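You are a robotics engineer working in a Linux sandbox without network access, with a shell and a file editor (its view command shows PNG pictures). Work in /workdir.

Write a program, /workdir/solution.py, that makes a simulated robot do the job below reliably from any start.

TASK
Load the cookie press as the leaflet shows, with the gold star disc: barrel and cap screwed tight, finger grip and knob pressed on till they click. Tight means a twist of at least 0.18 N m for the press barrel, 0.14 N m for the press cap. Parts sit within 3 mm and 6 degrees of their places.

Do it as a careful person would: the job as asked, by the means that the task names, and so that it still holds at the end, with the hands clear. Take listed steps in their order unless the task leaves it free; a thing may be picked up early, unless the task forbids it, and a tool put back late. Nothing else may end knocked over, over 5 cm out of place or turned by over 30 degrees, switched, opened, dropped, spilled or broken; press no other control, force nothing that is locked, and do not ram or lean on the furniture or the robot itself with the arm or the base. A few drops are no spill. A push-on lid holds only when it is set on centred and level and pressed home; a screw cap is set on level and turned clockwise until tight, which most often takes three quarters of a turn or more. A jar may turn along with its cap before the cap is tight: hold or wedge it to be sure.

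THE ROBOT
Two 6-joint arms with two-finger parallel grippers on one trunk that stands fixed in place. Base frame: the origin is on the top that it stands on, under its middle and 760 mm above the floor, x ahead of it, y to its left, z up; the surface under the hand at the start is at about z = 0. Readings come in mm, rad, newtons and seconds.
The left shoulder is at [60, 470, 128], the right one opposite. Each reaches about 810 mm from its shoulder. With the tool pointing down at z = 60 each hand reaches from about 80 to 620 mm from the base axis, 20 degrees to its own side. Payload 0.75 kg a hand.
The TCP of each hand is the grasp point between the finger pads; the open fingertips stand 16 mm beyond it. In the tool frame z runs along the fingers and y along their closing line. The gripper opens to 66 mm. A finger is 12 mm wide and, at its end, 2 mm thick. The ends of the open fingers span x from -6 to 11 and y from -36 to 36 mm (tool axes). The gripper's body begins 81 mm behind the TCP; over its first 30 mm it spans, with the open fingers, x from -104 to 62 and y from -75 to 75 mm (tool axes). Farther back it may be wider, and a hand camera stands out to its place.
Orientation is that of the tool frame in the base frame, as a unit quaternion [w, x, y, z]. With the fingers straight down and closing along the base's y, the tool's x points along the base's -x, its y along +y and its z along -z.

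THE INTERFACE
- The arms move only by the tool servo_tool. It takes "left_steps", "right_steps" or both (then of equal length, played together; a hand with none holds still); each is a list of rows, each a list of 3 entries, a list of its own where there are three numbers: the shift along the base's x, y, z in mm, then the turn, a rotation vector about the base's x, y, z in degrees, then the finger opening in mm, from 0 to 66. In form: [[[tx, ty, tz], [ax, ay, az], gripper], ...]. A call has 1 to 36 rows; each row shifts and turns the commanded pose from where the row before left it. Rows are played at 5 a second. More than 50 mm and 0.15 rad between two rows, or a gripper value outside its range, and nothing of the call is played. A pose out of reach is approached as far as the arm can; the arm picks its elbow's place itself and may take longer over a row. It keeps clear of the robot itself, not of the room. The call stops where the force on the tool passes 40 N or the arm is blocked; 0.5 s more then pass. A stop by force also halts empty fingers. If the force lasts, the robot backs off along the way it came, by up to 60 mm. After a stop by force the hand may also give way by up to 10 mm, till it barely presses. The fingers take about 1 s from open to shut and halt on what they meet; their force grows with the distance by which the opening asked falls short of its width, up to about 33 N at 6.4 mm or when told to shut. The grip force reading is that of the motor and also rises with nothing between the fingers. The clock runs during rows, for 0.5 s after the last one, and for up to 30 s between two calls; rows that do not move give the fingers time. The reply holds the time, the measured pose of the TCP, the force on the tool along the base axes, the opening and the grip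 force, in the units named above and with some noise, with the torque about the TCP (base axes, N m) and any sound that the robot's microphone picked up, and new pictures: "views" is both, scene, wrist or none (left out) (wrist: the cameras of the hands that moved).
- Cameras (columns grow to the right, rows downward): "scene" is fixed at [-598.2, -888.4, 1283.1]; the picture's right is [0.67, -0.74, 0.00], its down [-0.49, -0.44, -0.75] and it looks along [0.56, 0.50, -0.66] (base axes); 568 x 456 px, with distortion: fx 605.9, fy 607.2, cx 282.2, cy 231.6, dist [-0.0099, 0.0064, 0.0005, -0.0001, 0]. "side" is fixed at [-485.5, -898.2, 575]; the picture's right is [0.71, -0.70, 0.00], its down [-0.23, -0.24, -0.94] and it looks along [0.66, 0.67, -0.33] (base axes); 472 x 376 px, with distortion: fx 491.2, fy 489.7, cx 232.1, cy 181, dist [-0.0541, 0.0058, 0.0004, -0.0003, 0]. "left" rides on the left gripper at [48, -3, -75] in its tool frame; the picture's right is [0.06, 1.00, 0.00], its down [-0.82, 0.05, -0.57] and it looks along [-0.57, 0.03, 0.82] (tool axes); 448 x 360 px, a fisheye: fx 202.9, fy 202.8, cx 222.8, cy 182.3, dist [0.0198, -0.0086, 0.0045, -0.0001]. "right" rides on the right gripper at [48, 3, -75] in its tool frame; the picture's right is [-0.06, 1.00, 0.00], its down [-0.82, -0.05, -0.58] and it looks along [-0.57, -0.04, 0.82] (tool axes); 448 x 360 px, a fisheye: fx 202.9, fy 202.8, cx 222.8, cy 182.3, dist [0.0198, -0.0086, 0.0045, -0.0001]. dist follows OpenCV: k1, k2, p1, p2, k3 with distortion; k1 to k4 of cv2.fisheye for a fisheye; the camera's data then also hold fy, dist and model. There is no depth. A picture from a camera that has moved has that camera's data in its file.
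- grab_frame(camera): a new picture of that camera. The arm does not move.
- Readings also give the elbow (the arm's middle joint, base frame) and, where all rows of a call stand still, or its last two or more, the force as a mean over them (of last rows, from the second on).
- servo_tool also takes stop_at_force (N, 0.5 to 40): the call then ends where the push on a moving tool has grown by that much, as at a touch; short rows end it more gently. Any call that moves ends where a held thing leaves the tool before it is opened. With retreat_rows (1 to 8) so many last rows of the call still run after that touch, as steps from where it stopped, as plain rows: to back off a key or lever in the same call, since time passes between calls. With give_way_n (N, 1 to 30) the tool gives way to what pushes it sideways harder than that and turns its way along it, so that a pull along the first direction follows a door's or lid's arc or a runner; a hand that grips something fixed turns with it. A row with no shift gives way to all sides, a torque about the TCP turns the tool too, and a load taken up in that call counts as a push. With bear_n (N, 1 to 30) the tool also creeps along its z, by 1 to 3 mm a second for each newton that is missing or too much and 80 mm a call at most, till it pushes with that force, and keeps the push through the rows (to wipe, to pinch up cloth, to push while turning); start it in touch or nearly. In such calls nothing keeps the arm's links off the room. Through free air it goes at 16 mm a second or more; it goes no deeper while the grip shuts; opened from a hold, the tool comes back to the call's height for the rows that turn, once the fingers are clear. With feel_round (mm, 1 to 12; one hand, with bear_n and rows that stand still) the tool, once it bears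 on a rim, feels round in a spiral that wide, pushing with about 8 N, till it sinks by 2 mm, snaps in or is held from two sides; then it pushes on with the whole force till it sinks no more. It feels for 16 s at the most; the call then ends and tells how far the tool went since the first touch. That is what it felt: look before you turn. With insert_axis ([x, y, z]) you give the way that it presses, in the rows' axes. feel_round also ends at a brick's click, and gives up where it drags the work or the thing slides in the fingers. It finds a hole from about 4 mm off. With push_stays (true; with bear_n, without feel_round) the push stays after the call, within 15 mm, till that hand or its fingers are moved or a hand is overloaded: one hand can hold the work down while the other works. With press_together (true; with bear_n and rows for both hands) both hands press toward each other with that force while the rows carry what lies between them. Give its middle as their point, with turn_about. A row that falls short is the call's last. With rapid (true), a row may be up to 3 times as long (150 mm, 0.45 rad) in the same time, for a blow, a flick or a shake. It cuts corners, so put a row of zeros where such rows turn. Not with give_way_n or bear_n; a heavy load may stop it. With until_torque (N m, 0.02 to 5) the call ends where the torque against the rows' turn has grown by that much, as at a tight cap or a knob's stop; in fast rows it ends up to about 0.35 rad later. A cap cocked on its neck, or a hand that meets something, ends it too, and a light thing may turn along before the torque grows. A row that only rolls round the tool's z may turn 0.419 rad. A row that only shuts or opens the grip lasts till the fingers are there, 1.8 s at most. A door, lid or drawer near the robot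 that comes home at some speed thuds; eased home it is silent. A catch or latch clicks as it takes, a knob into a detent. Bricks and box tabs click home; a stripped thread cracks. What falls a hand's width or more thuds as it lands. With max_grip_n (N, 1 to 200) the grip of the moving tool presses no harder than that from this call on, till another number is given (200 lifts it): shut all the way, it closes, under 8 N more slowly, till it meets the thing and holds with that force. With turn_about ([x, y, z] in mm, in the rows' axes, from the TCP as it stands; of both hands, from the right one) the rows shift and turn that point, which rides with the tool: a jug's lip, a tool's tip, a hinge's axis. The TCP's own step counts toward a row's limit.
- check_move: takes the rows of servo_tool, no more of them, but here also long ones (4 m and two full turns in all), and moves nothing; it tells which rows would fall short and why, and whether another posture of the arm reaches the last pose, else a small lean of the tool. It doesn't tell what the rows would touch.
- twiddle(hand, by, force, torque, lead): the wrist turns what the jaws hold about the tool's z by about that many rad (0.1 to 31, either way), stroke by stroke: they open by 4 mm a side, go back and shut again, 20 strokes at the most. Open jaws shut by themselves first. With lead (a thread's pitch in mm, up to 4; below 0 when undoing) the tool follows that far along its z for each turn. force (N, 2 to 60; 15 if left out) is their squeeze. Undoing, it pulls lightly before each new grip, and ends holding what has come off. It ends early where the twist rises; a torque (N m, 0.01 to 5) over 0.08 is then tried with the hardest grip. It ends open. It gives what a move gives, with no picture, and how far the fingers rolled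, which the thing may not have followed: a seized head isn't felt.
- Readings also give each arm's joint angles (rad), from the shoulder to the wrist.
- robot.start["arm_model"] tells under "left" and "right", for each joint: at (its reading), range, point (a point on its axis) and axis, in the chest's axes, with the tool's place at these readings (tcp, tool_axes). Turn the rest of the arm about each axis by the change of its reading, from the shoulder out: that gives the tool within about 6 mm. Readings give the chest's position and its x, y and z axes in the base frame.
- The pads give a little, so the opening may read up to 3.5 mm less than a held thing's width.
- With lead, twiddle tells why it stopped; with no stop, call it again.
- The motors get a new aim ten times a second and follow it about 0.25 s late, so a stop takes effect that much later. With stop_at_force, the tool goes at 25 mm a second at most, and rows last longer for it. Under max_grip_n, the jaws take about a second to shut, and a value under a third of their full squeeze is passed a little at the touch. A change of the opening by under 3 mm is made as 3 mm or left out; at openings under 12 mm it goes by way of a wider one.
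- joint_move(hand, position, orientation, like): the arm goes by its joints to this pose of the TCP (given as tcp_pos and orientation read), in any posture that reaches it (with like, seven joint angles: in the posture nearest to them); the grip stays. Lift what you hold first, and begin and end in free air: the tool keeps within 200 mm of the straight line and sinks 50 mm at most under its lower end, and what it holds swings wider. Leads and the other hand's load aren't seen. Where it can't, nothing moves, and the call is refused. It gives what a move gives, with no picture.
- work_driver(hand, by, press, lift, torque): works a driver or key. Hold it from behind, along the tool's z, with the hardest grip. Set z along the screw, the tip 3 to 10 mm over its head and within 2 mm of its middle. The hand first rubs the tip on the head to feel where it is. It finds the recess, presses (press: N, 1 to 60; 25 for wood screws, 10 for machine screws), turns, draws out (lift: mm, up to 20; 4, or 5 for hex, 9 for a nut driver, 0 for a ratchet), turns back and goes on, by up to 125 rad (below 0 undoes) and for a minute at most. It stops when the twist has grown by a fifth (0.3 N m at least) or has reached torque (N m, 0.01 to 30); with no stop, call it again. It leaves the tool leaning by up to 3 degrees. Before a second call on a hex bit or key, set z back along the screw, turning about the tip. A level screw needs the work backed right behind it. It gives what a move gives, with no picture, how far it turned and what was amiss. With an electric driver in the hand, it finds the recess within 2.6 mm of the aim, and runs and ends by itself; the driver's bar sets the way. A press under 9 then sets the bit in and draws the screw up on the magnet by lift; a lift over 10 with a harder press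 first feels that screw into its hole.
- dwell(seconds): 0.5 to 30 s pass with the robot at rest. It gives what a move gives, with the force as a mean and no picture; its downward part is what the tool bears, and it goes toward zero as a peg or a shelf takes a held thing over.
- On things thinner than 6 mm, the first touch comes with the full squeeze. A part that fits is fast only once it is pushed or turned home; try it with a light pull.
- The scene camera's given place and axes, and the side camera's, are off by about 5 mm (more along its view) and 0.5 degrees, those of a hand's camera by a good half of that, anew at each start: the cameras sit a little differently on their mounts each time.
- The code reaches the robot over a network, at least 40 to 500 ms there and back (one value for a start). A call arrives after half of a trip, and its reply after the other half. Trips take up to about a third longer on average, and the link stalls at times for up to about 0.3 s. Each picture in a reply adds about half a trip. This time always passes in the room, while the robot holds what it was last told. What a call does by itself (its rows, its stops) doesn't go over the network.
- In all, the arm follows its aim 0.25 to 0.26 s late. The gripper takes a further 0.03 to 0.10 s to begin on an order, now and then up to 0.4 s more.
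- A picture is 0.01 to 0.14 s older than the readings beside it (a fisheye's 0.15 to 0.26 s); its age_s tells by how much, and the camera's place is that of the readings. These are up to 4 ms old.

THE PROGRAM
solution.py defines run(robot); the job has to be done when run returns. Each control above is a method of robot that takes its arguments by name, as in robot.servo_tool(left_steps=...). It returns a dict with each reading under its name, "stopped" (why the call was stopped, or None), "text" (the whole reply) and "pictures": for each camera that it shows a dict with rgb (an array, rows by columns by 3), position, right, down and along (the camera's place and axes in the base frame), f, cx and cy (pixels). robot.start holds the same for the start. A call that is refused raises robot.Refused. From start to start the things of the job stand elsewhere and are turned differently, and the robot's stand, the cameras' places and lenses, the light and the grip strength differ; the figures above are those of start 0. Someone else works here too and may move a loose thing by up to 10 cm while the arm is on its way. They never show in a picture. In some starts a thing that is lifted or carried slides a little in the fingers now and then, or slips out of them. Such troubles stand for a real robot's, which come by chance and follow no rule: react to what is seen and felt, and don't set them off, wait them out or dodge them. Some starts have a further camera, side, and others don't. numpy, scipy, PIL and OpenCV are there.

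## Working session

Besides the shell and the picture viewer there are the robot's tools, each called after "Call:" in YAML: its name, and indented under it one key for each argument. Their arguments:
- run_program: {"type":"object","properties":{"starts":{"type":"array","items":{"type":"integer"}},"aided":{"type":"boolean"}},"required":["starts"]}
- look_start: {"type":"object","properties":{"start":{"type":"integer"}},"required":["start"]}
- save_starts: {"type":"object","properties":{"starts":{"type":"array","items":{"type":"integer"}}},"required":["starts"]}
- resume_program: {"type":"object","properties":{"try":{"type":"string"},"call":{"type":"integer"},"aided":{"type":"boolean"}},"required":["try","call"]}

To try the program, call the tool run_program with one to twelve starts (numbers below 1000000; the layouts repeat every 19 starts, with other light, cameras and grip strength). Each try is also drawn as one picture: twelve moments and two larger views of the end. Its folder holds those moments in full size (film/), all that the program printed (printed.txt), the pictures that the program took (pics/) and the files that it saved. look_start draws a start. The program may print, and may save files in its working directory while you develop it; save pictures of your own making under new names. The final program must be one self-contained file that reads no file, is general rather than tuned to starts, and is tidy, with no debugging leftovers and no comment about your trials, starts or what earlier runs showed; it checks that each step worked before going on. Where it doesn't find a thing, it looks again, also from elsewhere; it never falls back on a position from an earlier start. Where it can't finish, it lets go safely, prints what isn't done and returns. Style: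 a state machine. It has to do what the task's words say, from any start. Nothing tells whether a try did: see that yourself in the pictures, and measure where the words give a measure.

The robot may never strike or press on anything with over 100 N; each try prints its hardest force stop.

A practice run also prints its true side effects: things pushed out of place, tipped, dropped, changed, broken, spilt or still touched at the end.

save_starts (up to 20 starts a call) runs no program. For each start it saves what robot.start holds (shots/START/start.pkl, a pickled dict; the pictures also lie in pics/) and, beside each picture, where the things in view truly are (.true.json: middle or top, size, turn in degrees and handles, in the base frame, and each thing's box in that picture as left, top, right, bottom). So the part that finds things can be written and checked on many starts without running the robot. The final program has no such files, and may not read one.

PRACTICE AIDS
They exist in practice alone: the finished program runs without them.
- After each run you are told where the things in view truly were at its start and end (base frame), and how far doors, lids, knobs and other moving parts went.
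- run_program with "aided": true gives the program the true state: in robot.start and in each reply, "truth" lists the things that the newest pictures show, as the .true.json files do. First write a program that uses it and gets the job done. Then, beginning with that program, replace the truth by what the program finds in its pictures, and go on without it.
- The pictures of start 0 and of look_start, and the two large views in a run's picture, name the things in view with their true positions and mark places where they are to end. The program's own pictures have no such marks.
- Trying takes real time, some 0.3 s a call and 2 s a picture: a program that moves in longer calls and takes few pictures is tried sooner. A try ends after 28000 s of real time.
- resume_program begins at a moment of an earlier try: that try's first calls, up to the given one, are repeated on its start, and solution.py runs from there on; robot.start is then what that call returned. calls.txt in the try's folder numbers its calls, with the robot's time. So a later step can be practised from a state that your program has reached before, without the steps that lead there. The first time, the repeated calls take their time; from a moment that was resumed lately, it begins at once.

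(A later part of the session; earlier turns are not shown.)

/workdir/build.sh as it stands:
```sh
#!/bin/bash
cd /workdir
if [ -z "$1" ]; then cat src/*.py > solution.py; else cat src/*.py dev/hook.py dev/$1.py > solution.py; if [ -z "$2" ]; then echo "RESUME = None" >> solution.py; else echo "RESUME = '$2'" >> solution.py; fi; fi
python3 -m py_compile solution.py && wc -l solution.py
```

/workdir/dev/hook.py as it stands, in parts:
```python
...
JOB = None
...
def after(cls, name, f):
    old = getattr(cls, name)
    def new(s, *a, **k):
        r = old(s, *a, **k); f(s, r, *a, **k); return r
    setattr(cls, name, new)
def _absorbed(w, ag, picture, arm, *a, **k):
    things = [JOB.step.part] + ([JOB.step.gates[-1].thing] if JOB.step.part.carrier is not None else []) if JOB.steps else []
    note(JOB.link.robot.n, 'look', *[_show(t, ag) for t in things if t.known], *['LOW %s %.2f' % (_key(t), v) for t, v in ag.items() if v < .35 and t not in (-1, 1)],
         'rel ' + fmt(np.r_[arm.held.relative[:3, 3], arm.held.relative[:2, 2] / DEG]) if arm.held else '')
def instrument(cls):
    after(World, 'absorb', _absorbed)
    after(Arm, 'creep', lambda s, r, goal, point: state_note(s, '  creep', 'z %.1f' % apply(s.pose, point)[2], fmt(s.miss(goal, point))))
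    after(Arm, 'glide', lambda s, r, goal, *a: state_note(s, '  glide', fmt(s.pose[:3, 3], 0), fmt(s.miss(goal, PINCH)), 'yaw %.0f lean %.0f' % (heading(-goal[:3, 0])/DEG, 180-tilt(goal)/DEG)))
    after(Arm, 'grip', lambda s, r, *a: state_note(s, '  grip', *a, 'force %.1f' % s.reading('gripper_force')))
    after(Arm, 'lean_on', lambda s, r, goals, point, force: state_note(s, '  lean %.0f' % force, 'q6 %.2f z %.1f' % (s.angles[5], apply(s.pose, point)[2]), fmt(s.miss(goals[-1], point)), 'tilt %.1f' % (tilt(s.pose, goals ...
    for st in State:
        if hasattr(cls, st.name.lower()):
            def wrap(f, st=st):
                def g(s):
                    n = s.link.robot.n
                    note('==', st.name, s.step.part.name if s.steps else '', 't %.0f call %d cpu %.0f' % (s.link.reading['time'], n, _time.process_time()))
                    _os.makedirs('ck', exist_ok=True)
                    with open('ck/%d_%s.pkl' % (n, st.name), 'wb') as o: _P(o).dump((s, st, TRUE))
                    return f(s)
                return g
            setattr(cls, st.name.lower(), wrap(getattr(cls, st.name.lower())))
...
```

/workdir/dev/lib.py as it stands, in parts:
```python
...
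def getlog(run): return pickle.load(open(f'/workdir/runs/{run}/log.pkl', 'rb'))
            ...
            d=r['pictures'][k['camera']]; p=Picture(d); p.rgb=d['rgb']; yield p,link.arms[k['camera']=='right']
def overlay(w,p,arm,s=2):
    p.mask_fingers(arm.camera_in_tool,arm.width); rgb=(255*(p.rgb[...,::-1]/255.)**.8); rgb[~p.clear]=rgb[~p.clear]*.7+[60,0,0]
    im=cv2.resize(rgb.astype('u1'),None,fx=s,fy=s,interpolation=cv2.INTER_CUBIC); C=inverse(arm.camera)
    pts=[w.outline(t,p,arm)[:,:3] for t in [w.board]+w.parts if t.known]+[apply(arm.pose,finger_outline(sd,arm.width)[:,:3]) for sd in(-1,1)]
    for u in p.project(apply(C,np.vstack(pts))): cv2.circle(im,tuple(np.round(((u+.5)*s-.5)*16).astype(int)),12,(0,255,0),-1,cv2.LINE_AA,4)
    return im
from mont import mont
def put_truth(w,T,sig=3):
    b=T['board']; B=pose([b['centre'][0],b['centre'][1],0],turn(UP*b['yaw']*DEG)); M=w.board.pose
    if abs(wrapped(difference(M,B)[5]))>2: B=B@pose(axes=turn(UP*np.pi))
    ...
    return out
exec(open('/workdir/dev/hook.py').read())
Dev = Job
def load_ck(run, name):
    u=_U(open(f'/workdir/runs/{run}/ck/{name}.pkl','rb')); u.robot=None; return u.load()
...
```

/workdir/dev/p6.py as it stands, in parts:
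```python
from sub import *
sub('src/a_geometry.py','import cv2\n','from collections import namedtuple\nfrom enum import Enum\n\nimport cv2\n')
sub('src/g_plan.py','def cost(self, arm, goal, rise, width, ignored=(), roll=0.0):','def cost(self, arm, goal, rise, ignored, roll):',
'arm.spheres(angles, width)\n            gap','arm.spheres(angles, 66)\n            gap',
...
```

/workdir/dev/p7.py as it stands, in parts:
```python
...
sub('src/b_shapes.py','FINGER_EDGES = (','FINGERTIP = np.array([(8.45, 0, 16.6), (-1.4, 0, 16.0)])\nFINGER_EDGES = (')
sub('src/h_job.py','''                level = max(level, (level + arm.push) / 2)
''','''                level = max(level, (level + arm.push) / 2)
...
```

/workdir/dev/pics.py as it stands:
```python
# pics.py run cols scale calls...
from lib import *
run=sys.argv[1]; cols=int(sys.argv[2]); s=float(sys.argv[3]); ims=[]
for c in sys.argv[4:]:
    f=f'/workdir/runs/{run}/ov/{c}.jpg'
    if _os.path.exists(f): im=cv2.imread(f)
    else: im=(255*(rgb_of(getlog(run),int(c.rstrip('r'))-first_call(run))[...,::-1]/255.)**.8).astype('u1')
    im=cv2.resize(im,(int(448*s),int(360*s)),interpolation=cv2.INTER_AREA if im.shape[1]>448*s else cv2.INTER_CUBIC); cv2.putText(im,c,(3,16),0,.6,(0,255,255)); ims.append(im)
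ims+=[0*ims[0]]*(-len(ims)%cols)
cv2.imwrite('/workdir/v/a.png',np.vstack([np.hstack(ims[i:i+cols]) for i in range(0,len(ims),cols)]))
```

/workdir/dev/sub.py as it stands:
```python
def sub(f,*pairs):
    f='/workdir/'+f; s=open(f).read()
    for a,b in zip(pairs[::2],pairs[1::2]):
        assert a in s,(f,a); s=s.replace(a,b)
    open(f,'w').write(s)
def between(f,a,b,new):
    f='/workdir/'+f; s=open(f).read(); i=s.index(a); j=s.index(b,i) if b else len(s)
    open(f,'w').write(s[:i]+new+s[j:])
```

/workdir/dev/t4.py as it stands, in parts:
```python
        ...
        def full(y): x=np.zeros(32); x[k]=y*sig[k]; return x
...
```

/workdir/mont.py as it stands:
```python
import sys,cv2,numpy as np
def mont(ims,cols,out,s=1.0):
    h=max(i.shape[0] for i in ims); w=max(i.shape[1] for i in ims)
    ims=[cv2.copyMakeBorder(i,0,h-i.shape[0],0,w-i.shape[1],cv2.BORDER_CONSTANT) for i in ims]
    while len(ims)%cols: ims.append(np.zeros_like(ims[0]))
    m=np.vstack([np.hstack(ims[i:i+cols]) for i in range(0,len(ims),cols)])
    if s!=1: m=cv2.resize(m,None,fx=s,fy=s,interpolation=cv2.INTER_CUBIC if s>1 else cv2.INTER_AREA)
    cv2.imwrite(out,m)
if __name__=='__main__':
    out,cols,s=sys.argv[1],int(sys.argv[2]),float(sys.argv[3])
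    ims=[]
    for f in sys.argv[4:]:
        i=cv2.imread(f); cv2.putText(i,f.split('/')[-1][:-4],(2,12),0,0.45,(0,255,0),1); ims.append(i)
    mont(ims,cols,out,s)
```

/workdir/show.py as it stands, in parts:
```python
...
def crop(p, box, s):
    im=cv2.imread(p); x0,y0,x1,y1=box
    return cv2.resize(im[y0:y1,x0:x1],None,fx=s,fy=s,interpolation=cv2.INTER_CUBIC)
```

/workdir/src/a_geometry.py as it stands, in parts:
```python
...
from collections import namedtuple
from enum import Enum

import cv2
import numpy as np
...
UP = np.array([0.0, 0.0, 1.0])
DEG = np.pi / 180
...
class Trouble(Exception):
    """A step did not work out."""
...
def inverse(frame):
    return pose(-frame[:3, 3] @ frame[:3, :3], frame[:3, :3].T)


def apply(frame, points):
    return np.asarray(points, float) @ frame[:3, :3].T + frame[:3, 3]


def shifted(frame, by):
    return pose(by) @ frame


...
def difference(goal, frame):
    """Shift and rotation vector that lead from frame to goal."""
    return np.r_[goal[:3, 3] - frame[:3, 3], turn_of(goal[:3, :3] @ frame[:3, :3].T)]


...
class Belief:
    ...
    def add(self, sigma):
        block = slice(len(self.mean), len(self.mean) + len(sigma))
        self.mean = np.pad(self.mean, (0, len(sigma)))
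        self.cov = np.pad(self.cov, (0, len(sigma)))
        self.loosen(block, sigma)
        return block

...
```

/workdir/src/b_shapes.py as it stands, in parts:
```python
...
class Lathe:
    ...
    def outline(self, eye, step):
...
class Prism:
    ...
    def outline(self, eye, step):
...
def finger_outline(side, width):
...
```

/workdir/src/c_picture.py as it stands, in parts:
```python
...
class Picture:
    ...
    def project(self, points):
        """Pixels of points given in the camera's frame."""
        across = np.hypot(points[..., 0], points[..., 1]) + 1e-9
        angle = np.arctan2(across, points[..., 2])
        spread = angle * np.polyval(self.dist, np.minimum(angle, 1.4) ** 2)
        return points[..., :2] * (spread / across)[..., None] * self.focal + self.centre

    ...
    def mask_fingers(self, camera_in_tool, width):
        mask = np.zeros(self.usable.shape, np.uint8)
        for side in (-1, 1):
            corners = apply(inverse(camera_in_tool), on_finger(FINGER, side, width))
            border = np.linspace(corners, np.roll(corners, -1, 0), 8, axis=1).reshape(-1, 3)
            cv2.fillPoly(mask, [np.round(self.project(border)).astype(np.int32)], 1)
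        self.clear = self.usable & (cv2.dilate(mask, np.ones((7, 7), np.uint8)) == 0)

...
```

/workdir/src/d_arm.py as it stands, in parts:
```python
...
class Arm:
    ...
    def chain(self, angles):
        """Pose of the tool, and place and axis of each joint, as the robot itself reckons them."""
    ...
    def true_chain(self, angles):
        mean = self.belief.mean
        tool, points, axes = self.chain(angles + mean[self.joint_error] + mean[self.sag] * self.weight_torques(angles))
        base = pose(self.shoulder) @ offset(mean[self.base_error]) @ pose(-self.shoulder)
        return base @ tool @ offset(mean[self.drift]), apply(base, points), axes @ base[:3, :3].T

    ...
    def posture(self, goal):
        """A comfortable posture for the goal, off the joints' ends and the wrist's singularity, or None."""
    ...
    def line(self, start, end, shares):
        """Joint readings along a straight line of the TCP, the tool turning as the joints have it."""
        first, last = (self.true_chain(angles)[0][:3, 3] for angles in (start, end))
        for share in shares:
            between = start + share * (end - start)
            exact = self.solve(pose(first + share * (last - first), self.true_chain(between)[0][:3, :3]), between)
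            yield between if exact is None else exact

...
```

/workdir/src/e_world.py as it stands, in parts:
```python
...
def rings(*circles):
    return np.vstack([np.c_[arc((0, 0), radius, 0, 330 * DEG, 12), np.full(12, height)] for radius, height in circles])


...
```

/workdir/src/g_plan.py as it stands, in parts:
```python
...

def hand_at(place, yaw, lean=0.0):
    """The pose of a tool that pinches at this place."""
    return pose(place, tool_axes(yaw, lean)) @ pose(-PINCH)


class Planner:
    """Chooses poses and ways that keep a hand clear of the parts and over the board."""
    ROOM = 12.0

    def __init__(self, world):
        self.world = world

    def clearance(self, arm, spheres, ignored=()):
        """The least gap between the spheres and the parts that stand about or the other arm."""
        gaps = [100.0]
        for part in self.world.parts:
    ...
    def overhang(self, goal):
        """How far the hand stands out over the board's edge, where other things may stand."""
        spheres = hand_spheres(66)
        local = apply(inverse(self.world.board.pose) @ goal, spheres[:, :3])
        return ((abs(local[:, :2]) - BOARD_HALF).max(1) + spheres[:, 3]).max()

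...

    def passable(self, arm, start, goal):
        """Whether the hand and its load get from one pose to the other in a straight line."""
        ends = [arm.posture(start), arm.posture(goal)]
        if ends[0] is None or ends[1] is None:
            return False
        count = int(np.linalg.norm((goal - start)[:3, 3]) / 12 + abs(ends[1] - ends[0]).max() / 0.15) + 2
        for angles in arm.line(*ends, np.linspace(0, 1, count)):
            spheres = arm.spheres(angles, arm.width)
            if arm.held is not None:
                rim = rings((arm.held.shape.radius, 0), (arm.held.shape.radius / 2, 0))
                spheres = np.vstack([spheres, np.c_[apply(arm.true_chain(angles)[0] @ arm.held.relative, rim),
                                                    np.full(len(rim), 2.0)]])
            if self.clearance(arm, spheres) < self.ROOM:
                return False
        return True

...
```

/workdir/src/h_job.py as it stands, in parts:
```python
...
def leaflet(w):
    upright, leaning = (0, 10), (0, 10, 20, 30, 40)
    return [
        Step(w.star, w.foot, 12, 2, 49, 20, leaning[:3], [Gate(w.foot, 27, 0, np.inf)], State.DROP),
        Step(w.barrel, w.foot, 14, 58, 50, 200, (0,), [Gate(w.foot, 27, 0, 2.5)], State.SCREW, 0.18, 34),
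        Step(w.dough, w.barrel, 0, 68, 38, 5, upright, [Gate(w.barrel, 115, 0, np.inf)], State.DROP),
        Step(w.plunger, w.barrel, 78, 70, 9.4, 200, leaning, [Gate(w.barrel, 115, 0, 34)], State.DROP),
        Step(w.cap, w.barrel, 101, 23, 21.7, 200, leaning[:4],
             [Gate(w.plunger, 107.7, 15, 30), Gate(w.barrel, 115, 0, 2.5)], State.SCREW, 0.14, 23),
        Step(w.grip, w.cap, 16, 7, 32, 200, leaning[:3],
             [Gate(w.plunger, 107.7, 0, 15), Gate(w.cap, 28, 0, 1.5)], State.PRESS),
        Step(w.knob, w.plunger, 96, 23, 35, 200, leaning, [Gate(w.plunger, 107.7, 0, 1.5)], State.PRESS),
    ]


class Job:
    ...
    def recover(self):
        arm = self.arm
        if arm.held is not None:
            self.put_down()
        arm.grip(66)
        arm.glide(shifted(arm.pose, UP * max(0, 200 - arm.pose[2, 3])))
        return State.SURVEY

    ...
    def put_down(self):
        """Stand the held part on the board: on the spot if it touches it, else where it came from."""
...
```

View /workdir/v/a.png

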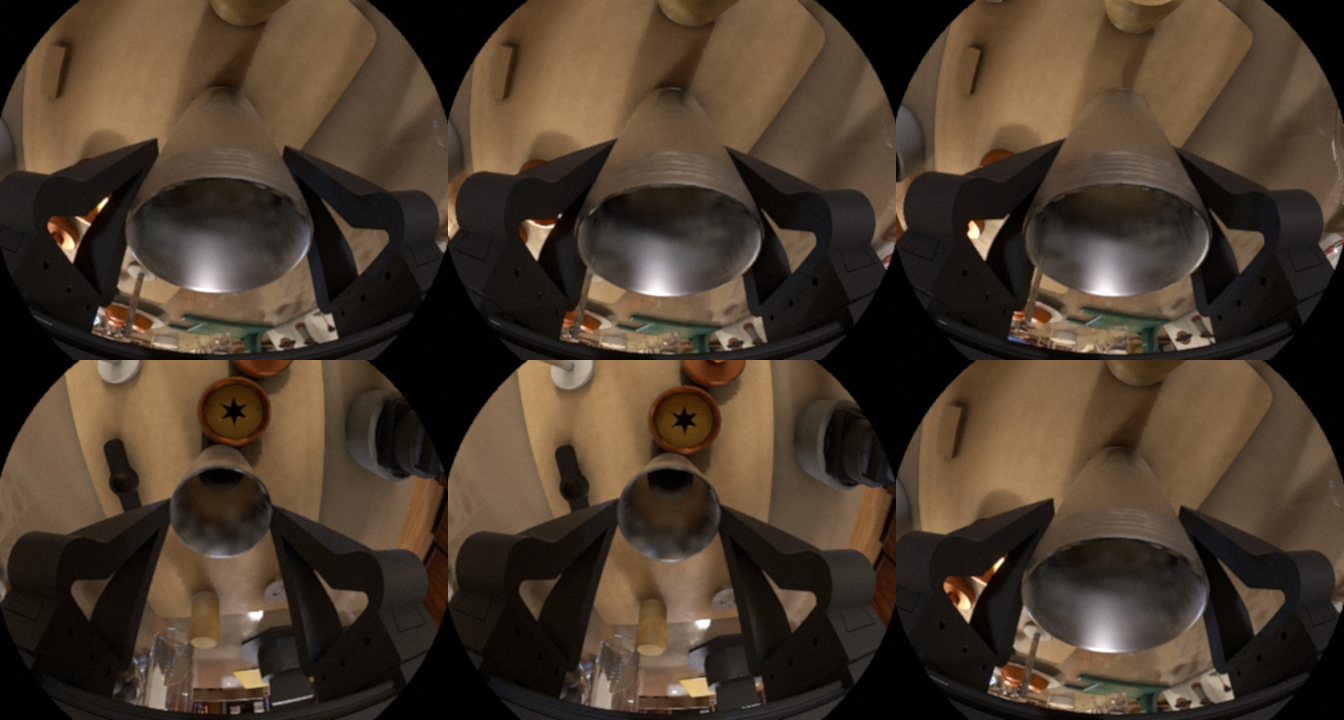

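```bash
cd /workdir/dev; sed -i 's/^from lib import \*/from lib import *\nimport os as _os/' pics.py; python3 - <<'E'
from sub import *
sub('dev/hook.py','''def _absorbed(w, ag, picture, arm, *a, **k):
''','''def overlay(w,p,arm,s=2):
    p.mask_fingers(arm.camera_in_tool,arm.width); rgb=(255*(p.rgb[...,::-1]/255.)**.8)
    im=cv2.resize(rgb.astype('u1'),None,fx=s,fy=s,interpolation=cv2.INTER_CUBIC); C=inverse(arm.camera)
    pts=[w.outline(t,p,arm)[:,:3] for t in [w.board]+w.parts if t.known]+[apply(arm.pose,finger_outline(sd,arm.width)[:,:3]) for sd in(-1,1)]
    for u in p.project(apply(C,np.vstack(pts))): cv2.circle(im,tuple(np.round(((u+.5)*s-.5)*16).astype(int)),14,(0,255,0),-1,cv2.LINE_AA,4)
    return im
def _absorbed(w, ag, picture, arm, *a, **k):
    _os.makedirs('ov', exist_ok=True); cv2.imwrite('ov/%d.jpg' % JOB.link.robot.n, overlay(w, picture, arm))
''','''    after(World, 'absorb', _absorbed)
''','''    after(World, 'absorb', _absorbed)
    after(Picture, '__init__', lambda s, r, data: setattr(s, 'rgb', data['rgb']))
''')
E
python3 pics.py 015_start3 3 1.1 185 187 191 200 207 245
```

```text
(no output)
```

View /workdir/v/a.png

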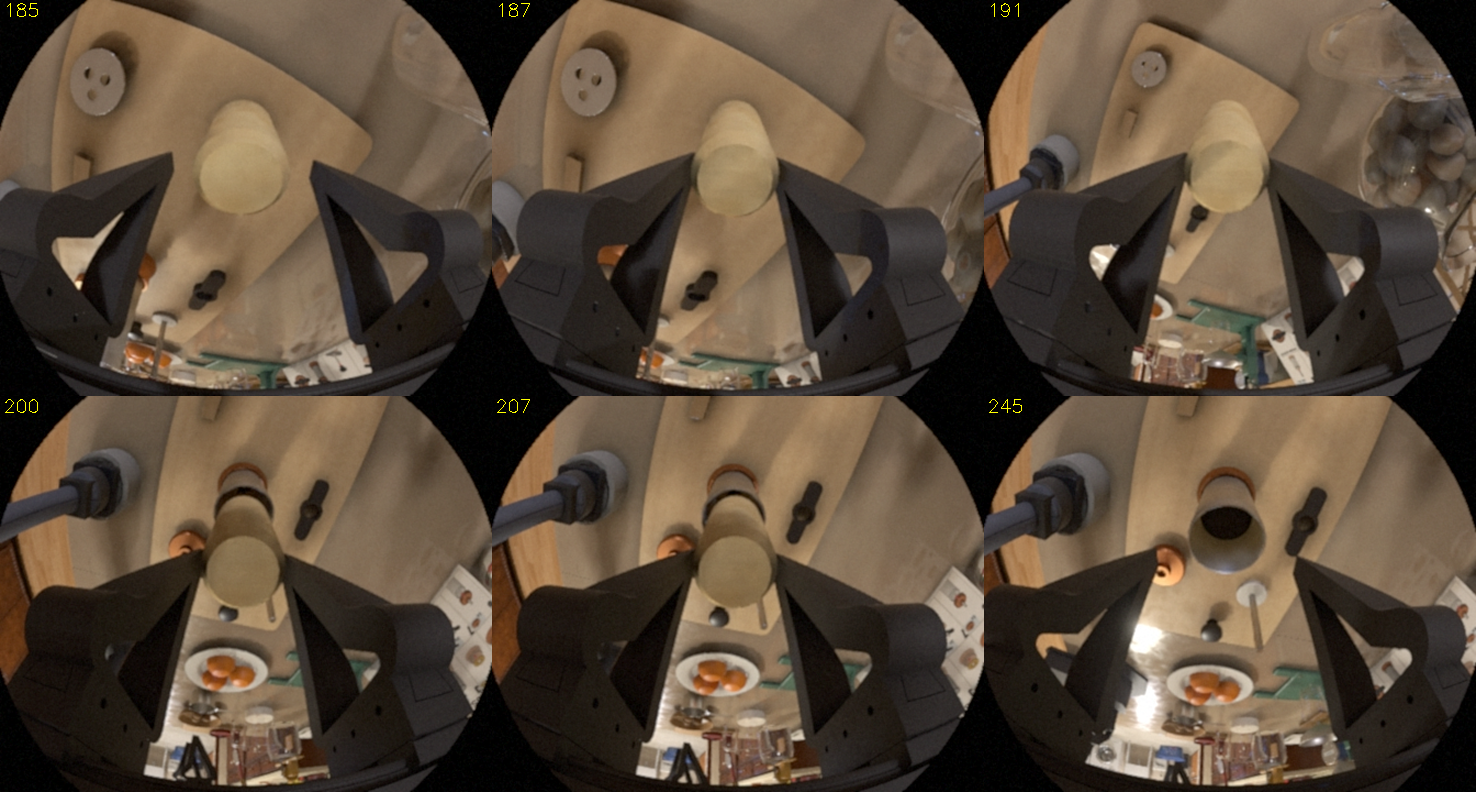

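```bash
cd /workdir/dev; python3 - <<'E'
from sub import *
sub('src/a_geometry.py','from enum import Enum\n','from enum import Enum\nfrom heapq import heappop, heappush\n')
between('src/g_plan.py','    def passable(',None,'''    def room(self, arm, angles):
        """The clearance of the arm and its load in a posture."""
        spheres = arm.spheres(angles, arm.width)
        if arm.held is not None:
            rim = rings((arm.held.shape.radius, 0), (arm.held.shape.radius / 2, 0))
            spheres = np.vstack([spheres, np.c_[apply(arm.true_chain(angles)[0] @ arm.held.relative, rim),
                                                np.full(len(rim), 2.0)]])
        return self.clearance(arm, spheres)

    def passable(self, arm, start, end):
        """Whether the straight way between two stops is free; near a cramped stop less room will do."""
        length = np.linalg.norm(end.place - start.place)
        shares = np.linspace(0, 1, int(length / 12 + abs(end.angles - start.angles).max() / 0.15) + 3)[1:-1]
        needed = np.minimum(start.room + 0.2 * length * shares, end.room + 0.2 * length * (1 - shares)) - 3
        return all(self.room(arm, angles) >= min(need, self.ROOM)
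                   for angles, need in zip(arm.line(start.angles, end.angles, shares), needed))

    def stops(self, arm, goal):
        """The start, the goal, and free places above and around both."""
        start = arm.pose
        poses = [shifted(end, UP * rise) for end in (start, goal) for rise in range(25, 260, 25)]
        poses += [shifted(end, by) for end, other in ((start, goal), (goal, start))
                  for by in rings((85, 0), (85, other[2, 3] - end[2, 3]))]
        farthest = max(self.overhang(start), self.overhang(goal), 15) + 1
        postures = [arm.angles, arm.posture(goal)] + [arm.posture(p) for p in poses if self.overhang(p) < farthest]
        if postures[1] is None:
            raise Trouble(f"the {arm.side} hand can't reach its goal")
        stops = [Stop(angles, arm.true_chain(angles)[0][:3, 3], self.room(arm, angles))
                 for angles in postures if angles is not None]
        return stops[:2] + [stop for stop in stops[2:] if stop.room > self.ROOM]

    def route(self, arm, goal, longest_leg):
        """Poses along the shortest free way to the goal."""
        stops = self.stops(arm, goal)
        places = np.array([stop.place for stop in stops])
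        apart = np.linalg.norm(places[:, None] - places, axis=2)
        queue, reached = [(0.0, 0.0, [0])], set()
        while queue:
            _, length, way = heappop(queue)
            if way[-1] in reached or (len(way) > 1 and not self.passable(arm, stops[way[-2]], stops[way[-1]])):
                continue
            if way[-1] == 1:
                legs = [(stops[a].angles, stops[b].angles, np.linspace(0, 1, int(apart[a, b] / longest_leg) + 2)[1:])
                        for a, b in zip(way, way[1:])]
                return [arm.true_chain(angles)[0] for leg in legs for angles in arm.line(*leg)]
            reached.add(way[-1])
            for stop, leg in enumerate(apart[way[-1]] + 30):
                heappush(queue, (length + leg + apart[stop, 1], length + leg, way + [stop]))
        raise Trouble(f"the {arm.side} hand finds no free way")


''')
sub('src/g_plan.py','''def hand_at(''','''Stop = namedtuple("Stop", "angles place room")


def hand_at(''','ROOM = 12.0','ROOM = 20.0')
sub('src/h_job.py','0, 68, 38, 5,','0, 60, 38, 6,','''        if arm.held is not None:
            self.put_down()
''','''        if arm.held is not None and arm.width > 3:
            self.put_down()
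        arm.held = None
''')
E
cd ..; ./build.sh e10 015_start3/272_CARRY
```

```text
1546 solution.py
```

Call:
resume_program:
  try: "015_start3"
  call: 272
  aided: true

```text
start 3: the program ran to its end; ended at 657 s after 218 calls; force stops 0; side effects: press cap is still touched; picture: runs/016_start3/film.png
truly, at the start (base frame, mm): cookie press foot middle [188.0, 47.0, 26.0], turned -85.0 degrees; star disc middle [116.0, 141.0, 21.0], turned -85.0 degrees; dough log middle [222.0, 250.0, 51.0], turned -85.0 degrees; press plunger middle [278.0, -72.0, 66.0], turned -85.0 degrees; press barrel middle [259.0, 168.0, 70.0], turned -85.0 degrees; press cap middle [147.0, -67.0, 26.0], turned -85.0 degrees; finger grip middle [293.0, 55.0, 18.0], turned -85.0 degrees; plunger knob middle [244.0, -155.0, 28.0], turned -85.0 degrees; wire bail middle [308.0, 406.0, 299.0], turned to 0.0 degrees (shut 0.0, open 115.0); bottle stopper middle [308.0, 406.0, 305.0], turned 24.0 degrees; glass water bottle middle [308.0, 406.0, 153.0], turned 24.0 degrees; orange half middle [350.0, -368.0, 28.0], turned 4.0 degrees; cup of rice middle [332.0, -540.0, 26.0], turned 4.0 degrees; orange half middle [292.0, -407.0, 28.0], turned 4.0 degrees; cream jug middle [498.0, -618.0, 73.0], turned -156.0 degrees; fruit plate middle [310.0, -371.0, 11.0], turned 4.0 degrees
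truly, at the end (base frame, mm): cookie press foot middle [213.0, 54.0, 50.0], turned -97.0 degrees; dough log middle [214.0, 55.0, 90.0], turned -70.0 degrees; press plunger middle [213.0, 53.0, 183.0], turned -52.0 degrees; press barrel middle [214.0, 53.0, 108.0], turned 38.0 degrees; press cap middle [214.0, 53.0, 170.0], turned 156.0 degrees; finger grip middle [293.0, 55.0, 18.0], turned -85.0 degrees; plunger knob middle [244.0, -155.0, 28.0], turned -85.0 degrees; baking board middle [208.0, 48.0, 10.0], turned -85.0 degrees; orange half middle [287.0, -338.0, 28.0], turned 4.0 degrees; orange half middle [292.0, -407.0, 28.0], turned 4.0 degrees; fruit plate middle [310.0, -371.0, 11.0], turned 4.0 degrees; orange half middle [350.0, -368.0, 28.0], turned 4.0 degrees; clover disc middle [109.0, 231.0, 21.0], turned -85.0 degrees; cup of rice middle [332.0, -540.0, 26.0], turned 4.0 degrees; glass water bottle middle [308.0, 406.0, 153.0], turned 24.0 degrees; wire bail middle [308.0, 406.0, 299.0], turned to 0.0 degrees (shut 0.0, open 115.0)
truly, parts that move: wire bail turns from 0 (shut) to 115 (open) degrees: 0 at the start, 0 to 0 on the way, 0 at the end
the fingers missed the cap
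the left hand finds no free way
the left hand finds no free way
the left hand finds no free way
```

```bash
cd /workdir/runs/016_start3; cat > /workdir/dev/dbg.sh <<'E'
#!/bin/bash
# dbg.sh run from to [all]
awk -v a=$2 -v b=$3 '{n=$1+0; if ($1=="==") n=$(NF-2)+0; if (n>0) m=n} m>=a && m<=b' /workdir/runs/$1*/dbg.txt | (if [ -z "$4" ]; then grep -v creep; else cat; fi) | sed 's/  */ /g; s/\.0 / /g; s/ a-1.00//; s/ l / /' | cut -c1-200
E
chmod +x /workdir/dev/dbg.sh; grep "==" dbg.txt | tr '\n' ';'; echo; /workdir/dev/dbg.sh 016 276 490 | grep -v glide
```

```text
== CARRY plunger t 374 call 272 cpu 1;== DROP plunger t 410 call 306 cpu 5;== CHECK plunger t 415 call 308 cpu 5;== PLAN cap t 416 call 310 cpu 5;== PICK cap t 416 call 310 cpu 7;== CARRY cap t 436 call 325 cpu 9;== SCREW cap t 492 call 373 cpu 14;== RECOVER cap t 542 call 404 cpu 15;== SURVEY cap t 546 call 406 cpu 15;== PLAN cap t 551 call 409 cpu 16;== PICK cap t 551 call 409 cpu 17;== CARRY cap t 571 call 424 cpu 19;== RECOVER cap t 571 call 424 cpu 20;== SURVEY cap t 592 call 441 cpu 20;== PLAN cap t 598 call 445 cpu 21;== PICK cap t 598 call 445 cpu 22;== CARRY cap t 615 call 458 cpu 24;== RECOVER cap t 615 call 458 cpu 24;== SURVEY cap t 630 call 469 cpu 25;== PLAN cap t 636 call 473 cpu 25;== PICK cap t 636 call 473 cpu 27;== CARRY cap t 657 call 490 cpu 29;
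276 look plunger [248.5 -21.6 122.4] t2.9 a0.92 (true [248 -20 122] y-86 t1) barrel [193.3 46.3 26.5] t0.6 a0.46 (true [191 46 26] y7 t0) rel [28.5 0 80.8 -16.2 0.1]
278 look plunger [233.5 5 166.5] t2.1 a0.94 (true [233 5 166] y-86 t2) barrel [192.9 46.3 26.5] t0.6 a0.71 (true [191 46 26] y7 t0) rel [28.8 0 80.3 -16.2 0.1]
280 look plunger [191.5 50.4 169.3] t1.6 a0.90 (true [191 50 169] y-86 t2) barrel [192.7 46.2 26.5] t0.6 a0.86 (true [191 46 26] y7 t0) rel [29.4 -0 80.3 -16.6 0.1]
281 look plunger [191.4 50.6 169.3] t1.4 a0.89 (true [191 50 169] y-86 t2) barrel [192.4 46.1 26.5] t0.6 a0.83 (true [191 46 26] y7 t0) rel [29.6 -0 80.2 -16.8 0.1]
283 look plunger [192.4 45.1 158.5] t0.3 a0.85 (true [192 43 157] y-86 t3) barrel [192.4 45.9 26.5] t0.6 a0.81 (true [191 46 26] y7 t0) rel [29.7 -0 80.1 -16.8 0.1]
289 look plunger [191.4 44.9 145.4] t1.7 a0.90 (true [192 41 143] y-86 t5) barrel [192.3 45.9 26.5] t0.6 a0.88 (true [191 46 26] y7 t0) rel [29.7 -0 80 -16.7 0.1]
== DROP plunger t 410 call 306 cpu 5
307 grip 34.4 force 0.1 F [2.1 -5.9 1.1] Tz 0.04 w 34.7 
== CHECK plunger t 415 call 308 cpu 5
310 look plunger [192.1 45.8 105.1] t0.1 a0.77 (true [191 47 104] y-86 t0) barrel [192.2 46.2 26.5] t0.6 a0.84 (true [191 46 26] y7 t0) 
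== PLAN cap t 416 call 310 cpu 5
== PICK cap t 416 call 310 cpu 7
313 look cap [148.7 -69.4 12.0] t0 a0.79 (true [147 -67 12] y-85 t0) LOW barrel 0.21 
315 look cap [148.6 -69.4 12.0] t0 a0.74 (true [147 -67 12] y-85 t0) LOW barrel 0.05 
321 look cap [148.6 -69.4 12.0] t0 a0.70 (true [147 -67 12] y-85 t0) LOW barrel 0.09 
322 grip 0 200 force 29 F [-0.7 5.7 0.7] Tz -0.05 w 20.8 
323 look cap [147.7 -69.9 11.9] t1 a0.82 (true [146 -68 12] y-85 t0) barrel [192.2 45.9 26.4] t0.6 a0.10 (true [191 46 26] y7 t0) LOW barrel 0.10 rel [2.7 0.2 34 0.9 0.6]
325 look cap [147 -68.6 32.0] t1.4 a0.78 (true [146 -66 32] y-86 t1) barrel [192.1 45.9 26.4] t0.6 a0.00 (true [191 46 26] y7 t0) LOW barrel 0.00 rel [2.5 0 34.5 2.5 0.8]
== CARRY cap t 436 call 325 cpu 9
327 look cap [146.2 -47.3 83.8] t2.1 a0.79 (true [145 -45 84] y-86 t2) barrel [192.2 45.7 26.1] t0.6 a0.49 (true [191 46 26] y7 t0) rel [2.3 0.1 34.9 3.6 0.0]
329 look cap [146.9 -28.1 139.1] t3 a0.88 (true [145 -26 140] y-86 t1) barrel [192.1 45.6 26.1] t0.6 a0.80 (true [191 46 26] y7 t0) rel [2.2 0.2 35.2 3.7 -0.4]
331 look cap [147.9 -6.6 190.5] t2.8 a0.87 (true [146 -4 191] y-86 t1) barrel [192.1 45.6 26.1] t0.6 a0.68 (true [191 46 26] y7 t0) rel [2.1 0.1 35.4 3.6 -0.4]
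333 look cap [147.7 15.2 244.2] t3.3 a0.79 (true [146 18 245] y-86 t1) barrel [192.1 45.6 26.1] t0.6 a0.78 (true [191 46 26] y7 t0) rel [2 0.1 35.4 3.9 -0.2]
335 look cap [189.9 49.1 241.9] t4.5 a0.76 (true [190 50 241] y59 t3) barrel [192.1 45.5 26.1] t0.6 a0.63 (true [191 46 26] y7 t0) rel [2.3 0.1 35.4 3.4 -0.0]
336 look cap [189.9 48.9 241.9] t4.4 a0.80 (true [190 50 241] y59 t3) barrel [191.8 45.5 26.1] t0.5 a0.68 (true [191 46 26] y7 t0) rel [2.4 0.1 35.4 3.3 0.1]
338 look cap [191.5 48.3 211.8] t0.2 a0.81 (true [191 50 211] y59 t3) barrel [191.8 45.4 26.1] t0.5 a0.58 (true [191 46 26] y7 t0) rel [2.3 0.1 35.4 3.4 0.2]
345 look cap [191.5 45.2 201.4] t0.5 a0.78 (true [190 47 200] y59 t4) barrel [191.8 45.3 26.1] t0.4 a0.64 (true [191 46 26] y7 t0) rel [2.3 0.1 35.3 3.4 0.3]
360 look cap [190.6 45.3 160.2] t0.2 a0.78 (true [190 47 159] y59 t4) barrel [191.7 45.3 26.1] t0.4 a0.42 (true [191 46 26] y7 t0) rel [2.3 0.1 35.3 3.5 0.2]
366 look cap [191.4 44.9 144.9] t0.4 a0.82 (true [190 46 144] y59 t3) barrel [191.8 45.3 26.1] t0.4 a0.50 (true [191 46 26] y7 t0) rel [2.2 0.1 35.3 3.6 0.2]
== SCREW cap t 492 call 373 cpu 14
382 look cap [191.2 45 132.3] t2.8 a0.88 (true [190 45 133] y60 t0) barrel [191.8 45.2 26.1] t0.4 a0.08 (true [190 45 26] y7 t0) LOW barrel 0.08 rel [0.7 0.2 34.9 6.3 -0.8]
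383 lean 10 q6 2.11 z 154.9 [0.1 0.4 0.4] tilt 0.8 F [-0.7 1.9 6.9] Tz 0.08 w 20.6 
384 lean 10 q6 1.51 z 154.5 [-0 0.8 0.5] tilt 1.6 F [-1.1 5.2 7.4] Tz 0.07 w 20.6 
385 lean 10 q6 0.92 z 154.3 [0.2 1 0.2] tilt 2.3 F [-1.1 5.9 8.8] Tz 0.05 w 20.6 
386 lean 10 q6 0.33 z 153.9 [0.1 1 0.4] tilt 2.9 F [-2.4 6.1 9.1] Tz 0.04 w 20.6 
387 lean 10 q6 -0.25 z 153.7 [-0.4 1.7 0.3] tilt 3.1 F [1 -2.1 8.7] Tz 0.06 w 20.6 
388 lean 10 q6 -0.84 z 152.9 [-0.5 1 0.8] tilt 3.2 F [1.3 -3.4 7.2] Tz 0.08 w 20.6 
389 lean 10 q6 -1.44 z 153 [0.1 0.4 -0.1] tilt 3.1 F [1.2 -5.1 8.9] Tz 0.08 w 20.6 
390 lean 10 q6 -2.04 z 153 [0.3 -0.3 -0.0] tilt 2.4 F [1.5 -3.9 6.9] Tz 0.02 w 20.6 
391 lean 10 q6 -2.66 z 152.9 [0.1 -0.3 0.1] tilt 1.6 F [1.4 -5.8 9.1] Tz 0.02 w 20.6 
392 lean 3 q6 -2.68 z 153.3 [-2.4 -1.6 -0.4] tilt 1.2 F [1.8 -4.4 3.8] Tz 0.01 w 20.6 
393 grip 66 force 0.1 F [-0.7 -1.9 2.6] Tz 0.04 w 65.8 
394 look cap [191.3 43.5 127.1] t0.4 a0.33 (true [202 59 129] y116 t8) barrel [191.3 44.3 26.1] t0.4 a0.31 (true [197 52 25] y4 t8) LOW barrel 0.31 LOW plunger 0.18 LOW cap 0.33 
398 look cap [191.3 43.5 127.1] t0.4 a0.19 (true [220 77 126] y154 t17) barrel [191.3 44.3 26.1] t0.4 a0.16 (true [215 60 25] y34 t17) LOW foot 0.10 LOW barrel 0.16 LOW plunger 0.20 LOW cap 0.19 
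404 grip 0 200 force 20.8 F [1.2 -3 0.2] Tz -0.04 w 0 
== RECOVER cap t 542 call 404 cpu 15
405 grip 66 force 0.1 F [0.4 -3.3 1.3] Tz 0.02 w 65.9 
== SURVEY cap t 546 call 406 cpu 15
409 look cap [217.4 43.8 128.0] t0.8 a0.77 (true [216 46 131] y155 t0) barrel [216.5 44.9 26.1] t0.4 a0.74 (true [216 46 26] y37 t0) 
== PLAN cap t 551 call 409 cpu 16
== PICK cap t 551 call 409 cpu 17
412 look cap [217.5 43.8 129.2] t0.1 a0.77 (true [216 46 131] y155 t0) barrel [216.3 45.1 26.1] t0.4 a0.75 (true [216 46 26] y37 t0) 
414 look cap [217.4 43.9 130.1] t0.6 a0.73 (true [216 46 131] y155 t0) barrel [216.3 45.2 26.1] t0.4 a0.90 (true [216 46 26] y37 t0) 
420 look cap [217.3 43.9 130.6] t1 a0.78 (true [216 46 131] y155 t0) barrel [216.3 45.3 26.1] t0.4 a1.00 (true [216 46 26] y37 t0) 
421 grip 0 200 force 29.3 F [1 -3.3 -0.1] Tz 0.01 w 20.8 
422 look cap [216.6 43.2 131.2] t0.7 a0.76 (true [215 45 131] y155 t0) barrel [216.1 45.1 26.1] t0.4 a0.54 (true [215 45 26] y37 t0) rel [2 0.2 34.1 0.5 0.4]
424 look cap [216.1 44.4 156.7] t1.5 a0.80 (true [215 46 157] y155 t1) barrel [216.1 45.2 26.1] t0.4 a0.18 (true [214 47 52] y37 t1) LOW barrel 0.18 rel [2.1 0.3 34.1 2 -0.2]
== CARRY cap t 571 call 424 cpu 19
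== RECOVER cap t 571 call 424 cpu 20
439 grip 66 force 0.1 F [0.4 -3.7 0.9] Tz -0.01 w 65.9 
440 grip 66 force 0.1 F [0.6 -3.6 1.6] Tz -0.05 w 65.9 
== SURVEY cap t 592 call 441 cpu 20
445 look cap [212.7 49.1 131.0] t0 a0.73 (true [212 50 131] y156 t0) 
== PLAN cap t 598 call 445 cpu 21
== PICK cap t 598 call 445 cpu 22
448 look cap [213.1 48.5 131.0] t0 a0.82 (true [212 50 131] y156 t0) 
450 look cap [213.1 48.4 131.0] t0 a0.74 (true [212 50 131] y156 t0) 
454 look cap [213 48.4 131.0] t0 a0.74 (true [212 50 131] y156 t0) 
455 grip 0 200 force 29.1 F [-0.1 0.3 0.3] Tz 0.00 w 20.8 
456 look cap [212.8 48.3 131.1] t0.5 a0.79 (true [212 50 131] y156 t0) barrel [212 49.7 26.2] t0.4 a0.94 (true [212 50 26] y38 t0) rel [2 0.1 33.5 0.8 0.4]
458 look cap [213.4 48.5 158.3] t0.5 a0.76 (true [212 50 158] y156 t0) barrel [213.2 48.7 26.2] t0.4 a0.52 (true [213 51 53] y38 t0) rel [2 0.1 33.6 0.9 1.0]
== CARRY cap t 615 call 458 cpu 24
== RECOVER cap t 615 call 458 cpu 24
467 grip 66 force 0.1 F [2.5 -2.7 6.9] Tz 0.02 w 65.8 
468 grip 66 force 0.1 F [1.9 -2.2 6.6] Tz -0.02 w 65.8 
== SURVEY cap t 630 call 469 cpu 25
473 look cap [215.5 51.5 131.0] t0 a0.57 (true [214 52 131] y156 t0) 
== PLAN cap t 636 call 473 cpu 25
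== PICK cap t 636 call 473 cpu 27
476 look cap [216.2 51.7 131.0] t0 a0.69 (true [214 52 131] y156 t0) 
478 look cap [216 51.6 131.0] t0 a0.68 (true [214 52 131] y156 t0) 
486 look cap [215.9 51.5 131.0] t0 a0.84 (true [214 52 131] y156 t0) 
487 grip 0 200 force 29.1 F [1.9 -6 1.3] Tz 0.01 w 21 
488 look cap [215.7 51.8 131.4] t0.4 a0.85 (true [214 53 131] y156 t0) barrel [214 52.2 26.2] t0.4 a1.00 (true [214 53 26] y38 t0) LOW plunger 0.35 rel [3.3 0.5 33.6 -0.8 -1.0]
490 look cap [215.3 52 155.9] t0.7 a0.91 (true [214 53 156] y156 t0) barrel [214 52.4 26.2] t0.4 a0.60 (true [214 53 50] y38 t0) rel [3.3 0.5 33.6 -0.6 -0.8]
== CARRY cap t 657 call 490 cpu 29
```

```bash
cd /workdir/dev; cat > crop.py <<'E'
# crop.py run cols x0 y0 w h zoom calls...   (overlay crops; coordinates in camera pixels)
import sys,glob,cv2,numpy as np
run=glob.glob('/workdir/runs/'+sys.argv[1]+'*')[0]; cols,x,y,w,h=map(int,sys.argv[2:7]); z=float(sys.argv[7]); ims=[]
for c in sys.argv[8:]:
    im=cv2.imread(f'{run}/ov/{c}.jpg')[2*y:2*(y+h),2*x:2*(x+w)]; im=cv2.resize(im,None,fx=z/2,fy=z/2,interpolation=cv2.INTER_CUBIC if z>2 else cv2.INTER_AREA); cv2.putText(im,c,(3,16),0,.6,(0,255,255)); ims.append(im)
ims+=[0*ims[0]]*(-len(ims)%cols)
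cv2.imwrite('/workdir/v/a.png',np.vstack([np.hstack(ims[i:i+cols]) for i in range(0,len(ims),cols)]))
E
python3 crop.py 016 4 165 70 120 160 3 276 289 310 323 338 360 382 409
```

```text
(no output)
```

View /workdir/v/a.png

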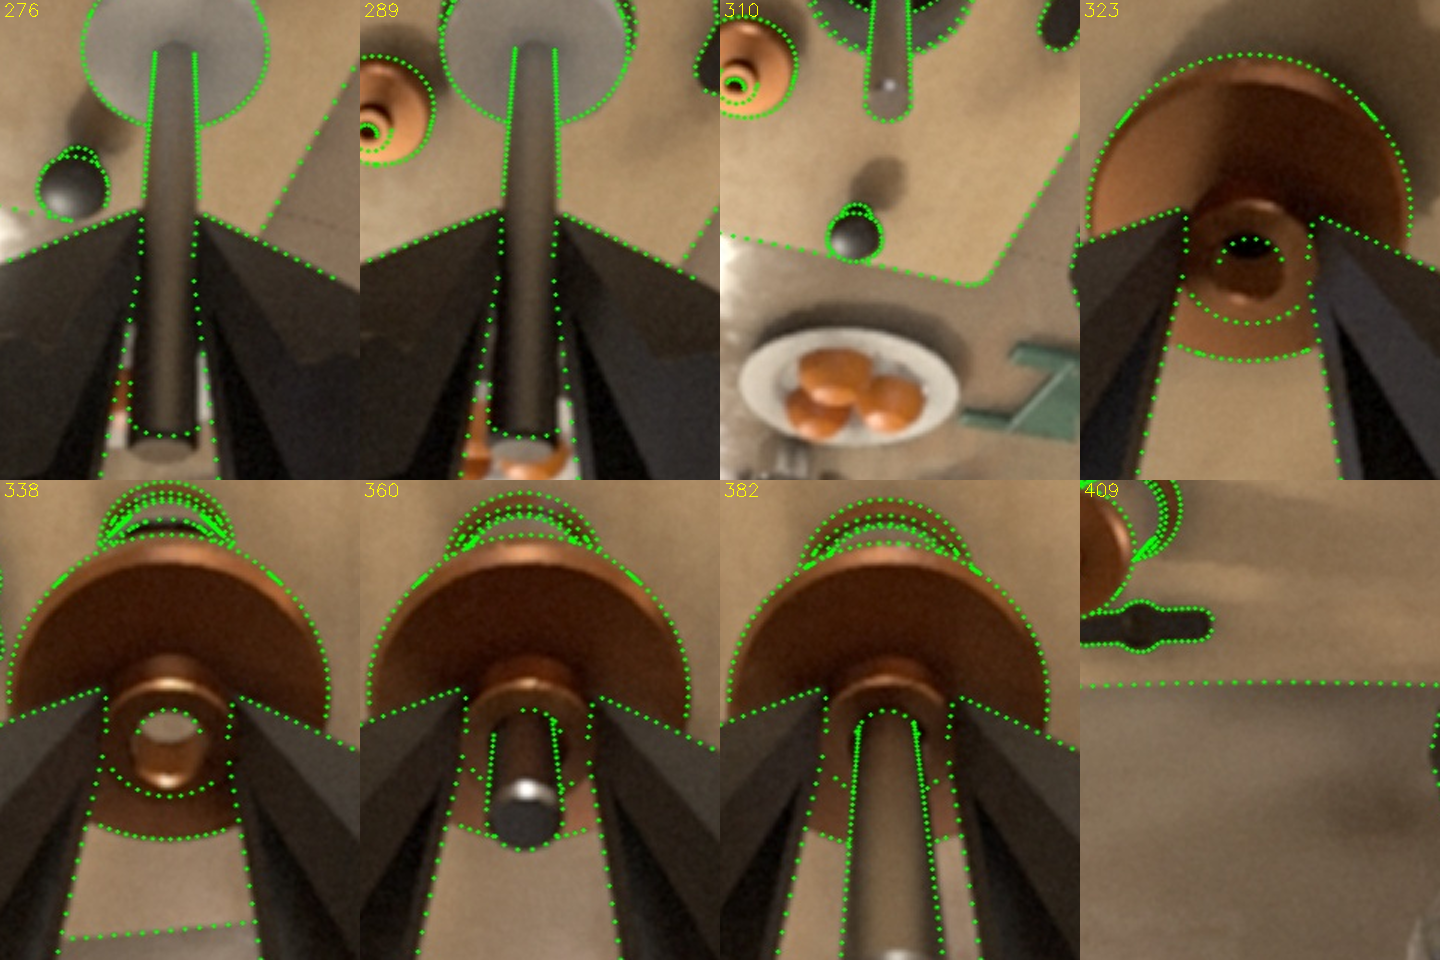

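```bash
cd /workdir/dev; cat > t22.py <<'E'
from lib import *
for run,n in [('014_start3','85_SCREW'),('015_start3','148_PLAN'),('015_start3','163_RECOVER'),('015_start3','171_SURVEY'),('015_start3','175_PLAN'),('015_start3','245_PLAN'),('016_start3','325_CARRY'),('016_start3','373_SCREW'),('014_start3','152_PLAN')]:
    job,st,T=load_ck(run,n); a=job.left
    d=difference(a.chain(a.angles+a.droop)[0],a.chain(a.angles)[0]); print(n,a.droop*1000,d[:3],d[3:]/DEG,a.angles[5].round(2))
log=getlog('015_start3')
for i in (161,163,164):
    r=log[i-85][2]; print(i,r['left_tcp_pos'],r['left_orientation'],r['left_ft_force'], np.sum([s[0] for s in log[i-85][1]['left_steps']],0), np.sum([s[1] for s in log[i-85][1]['left_steps']],0))
E
python3 t22.py
```

```text
85_SCREW [  1.37 -11.97  -2.73  -1.56  -3.83   5.88] [ 0.16 -1.81  6.17] [-1.02 -0.36  0.22] 2.73
148_PLAN [  5.76 -23.55   2.9   -2.42 -11.59   7.04] [-1.79 -1.53  9.82] [-1.76 -0.63  0.02] -0.03
163_RECOVER [  7.85 -14.61   6.74  -3.77 -15.2   16.29] [-0.67 -1.85  2.31] [-1.05 -0.91  0.34] -0.11
171_SURVEY [ 2.14 -5.47 -1.24  1.86  2.43  7.07] [-1.11 -0.1   1.87] [-0.28 -0.07  0.3 ] -0.12
175_PLAN [ -5.8  -24.24  17.53  12.33 -15.14   6.59] [-1.4   3.14  3.89] [-1.42  0.12  0.42] 1.15
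245_PLAN [  2.98 -18.86  -0.8   -1.48   2.25   6.76] [-1.42  1.33  8.55] [-0.98 -0.32  0.22] 0.02
325_CARRY [ -0.51 -18.89  -6.7   16.33  13.25   1.14] [-2.94 -0.25 12.29] [-0.83  0.82  0.21] 0.35
373_SCREW [ -1.87 -50.39  64.96   6.11 -69.93  -1.6 ] [-1.44  3.21  3.04] [-3.13 -0.58 -0.07] 2.72
152_PLAN [  2.12 -14.27   6.36  -1.38  -2.23   3.4 ] [-1.07  1.37  4.56] [-0.55 -0.21  0.06] -1.44
161 [228.8, 244.5, 89.9] [0.016, 0.528, 0.849, 0.025] [0.5, -2.0, 0.8] [0 0 0] [0 0 0]
163 [230.1, 246.5, 120.6] [0.019, 0.522, 0.852, 0.026] [1.3, -0.5, -2.1] [ 2.06 -0.46 36.5 ] [-0.9  -1.15  0.59]
164 [229.9, 245.0, 106.7] [0.031, 0.523, 0.852, 0.016] [-2.3, 1.4, 0.6] [ -1.73  -0.28 -17.05] [-1.34 -0.12  0.03]
```

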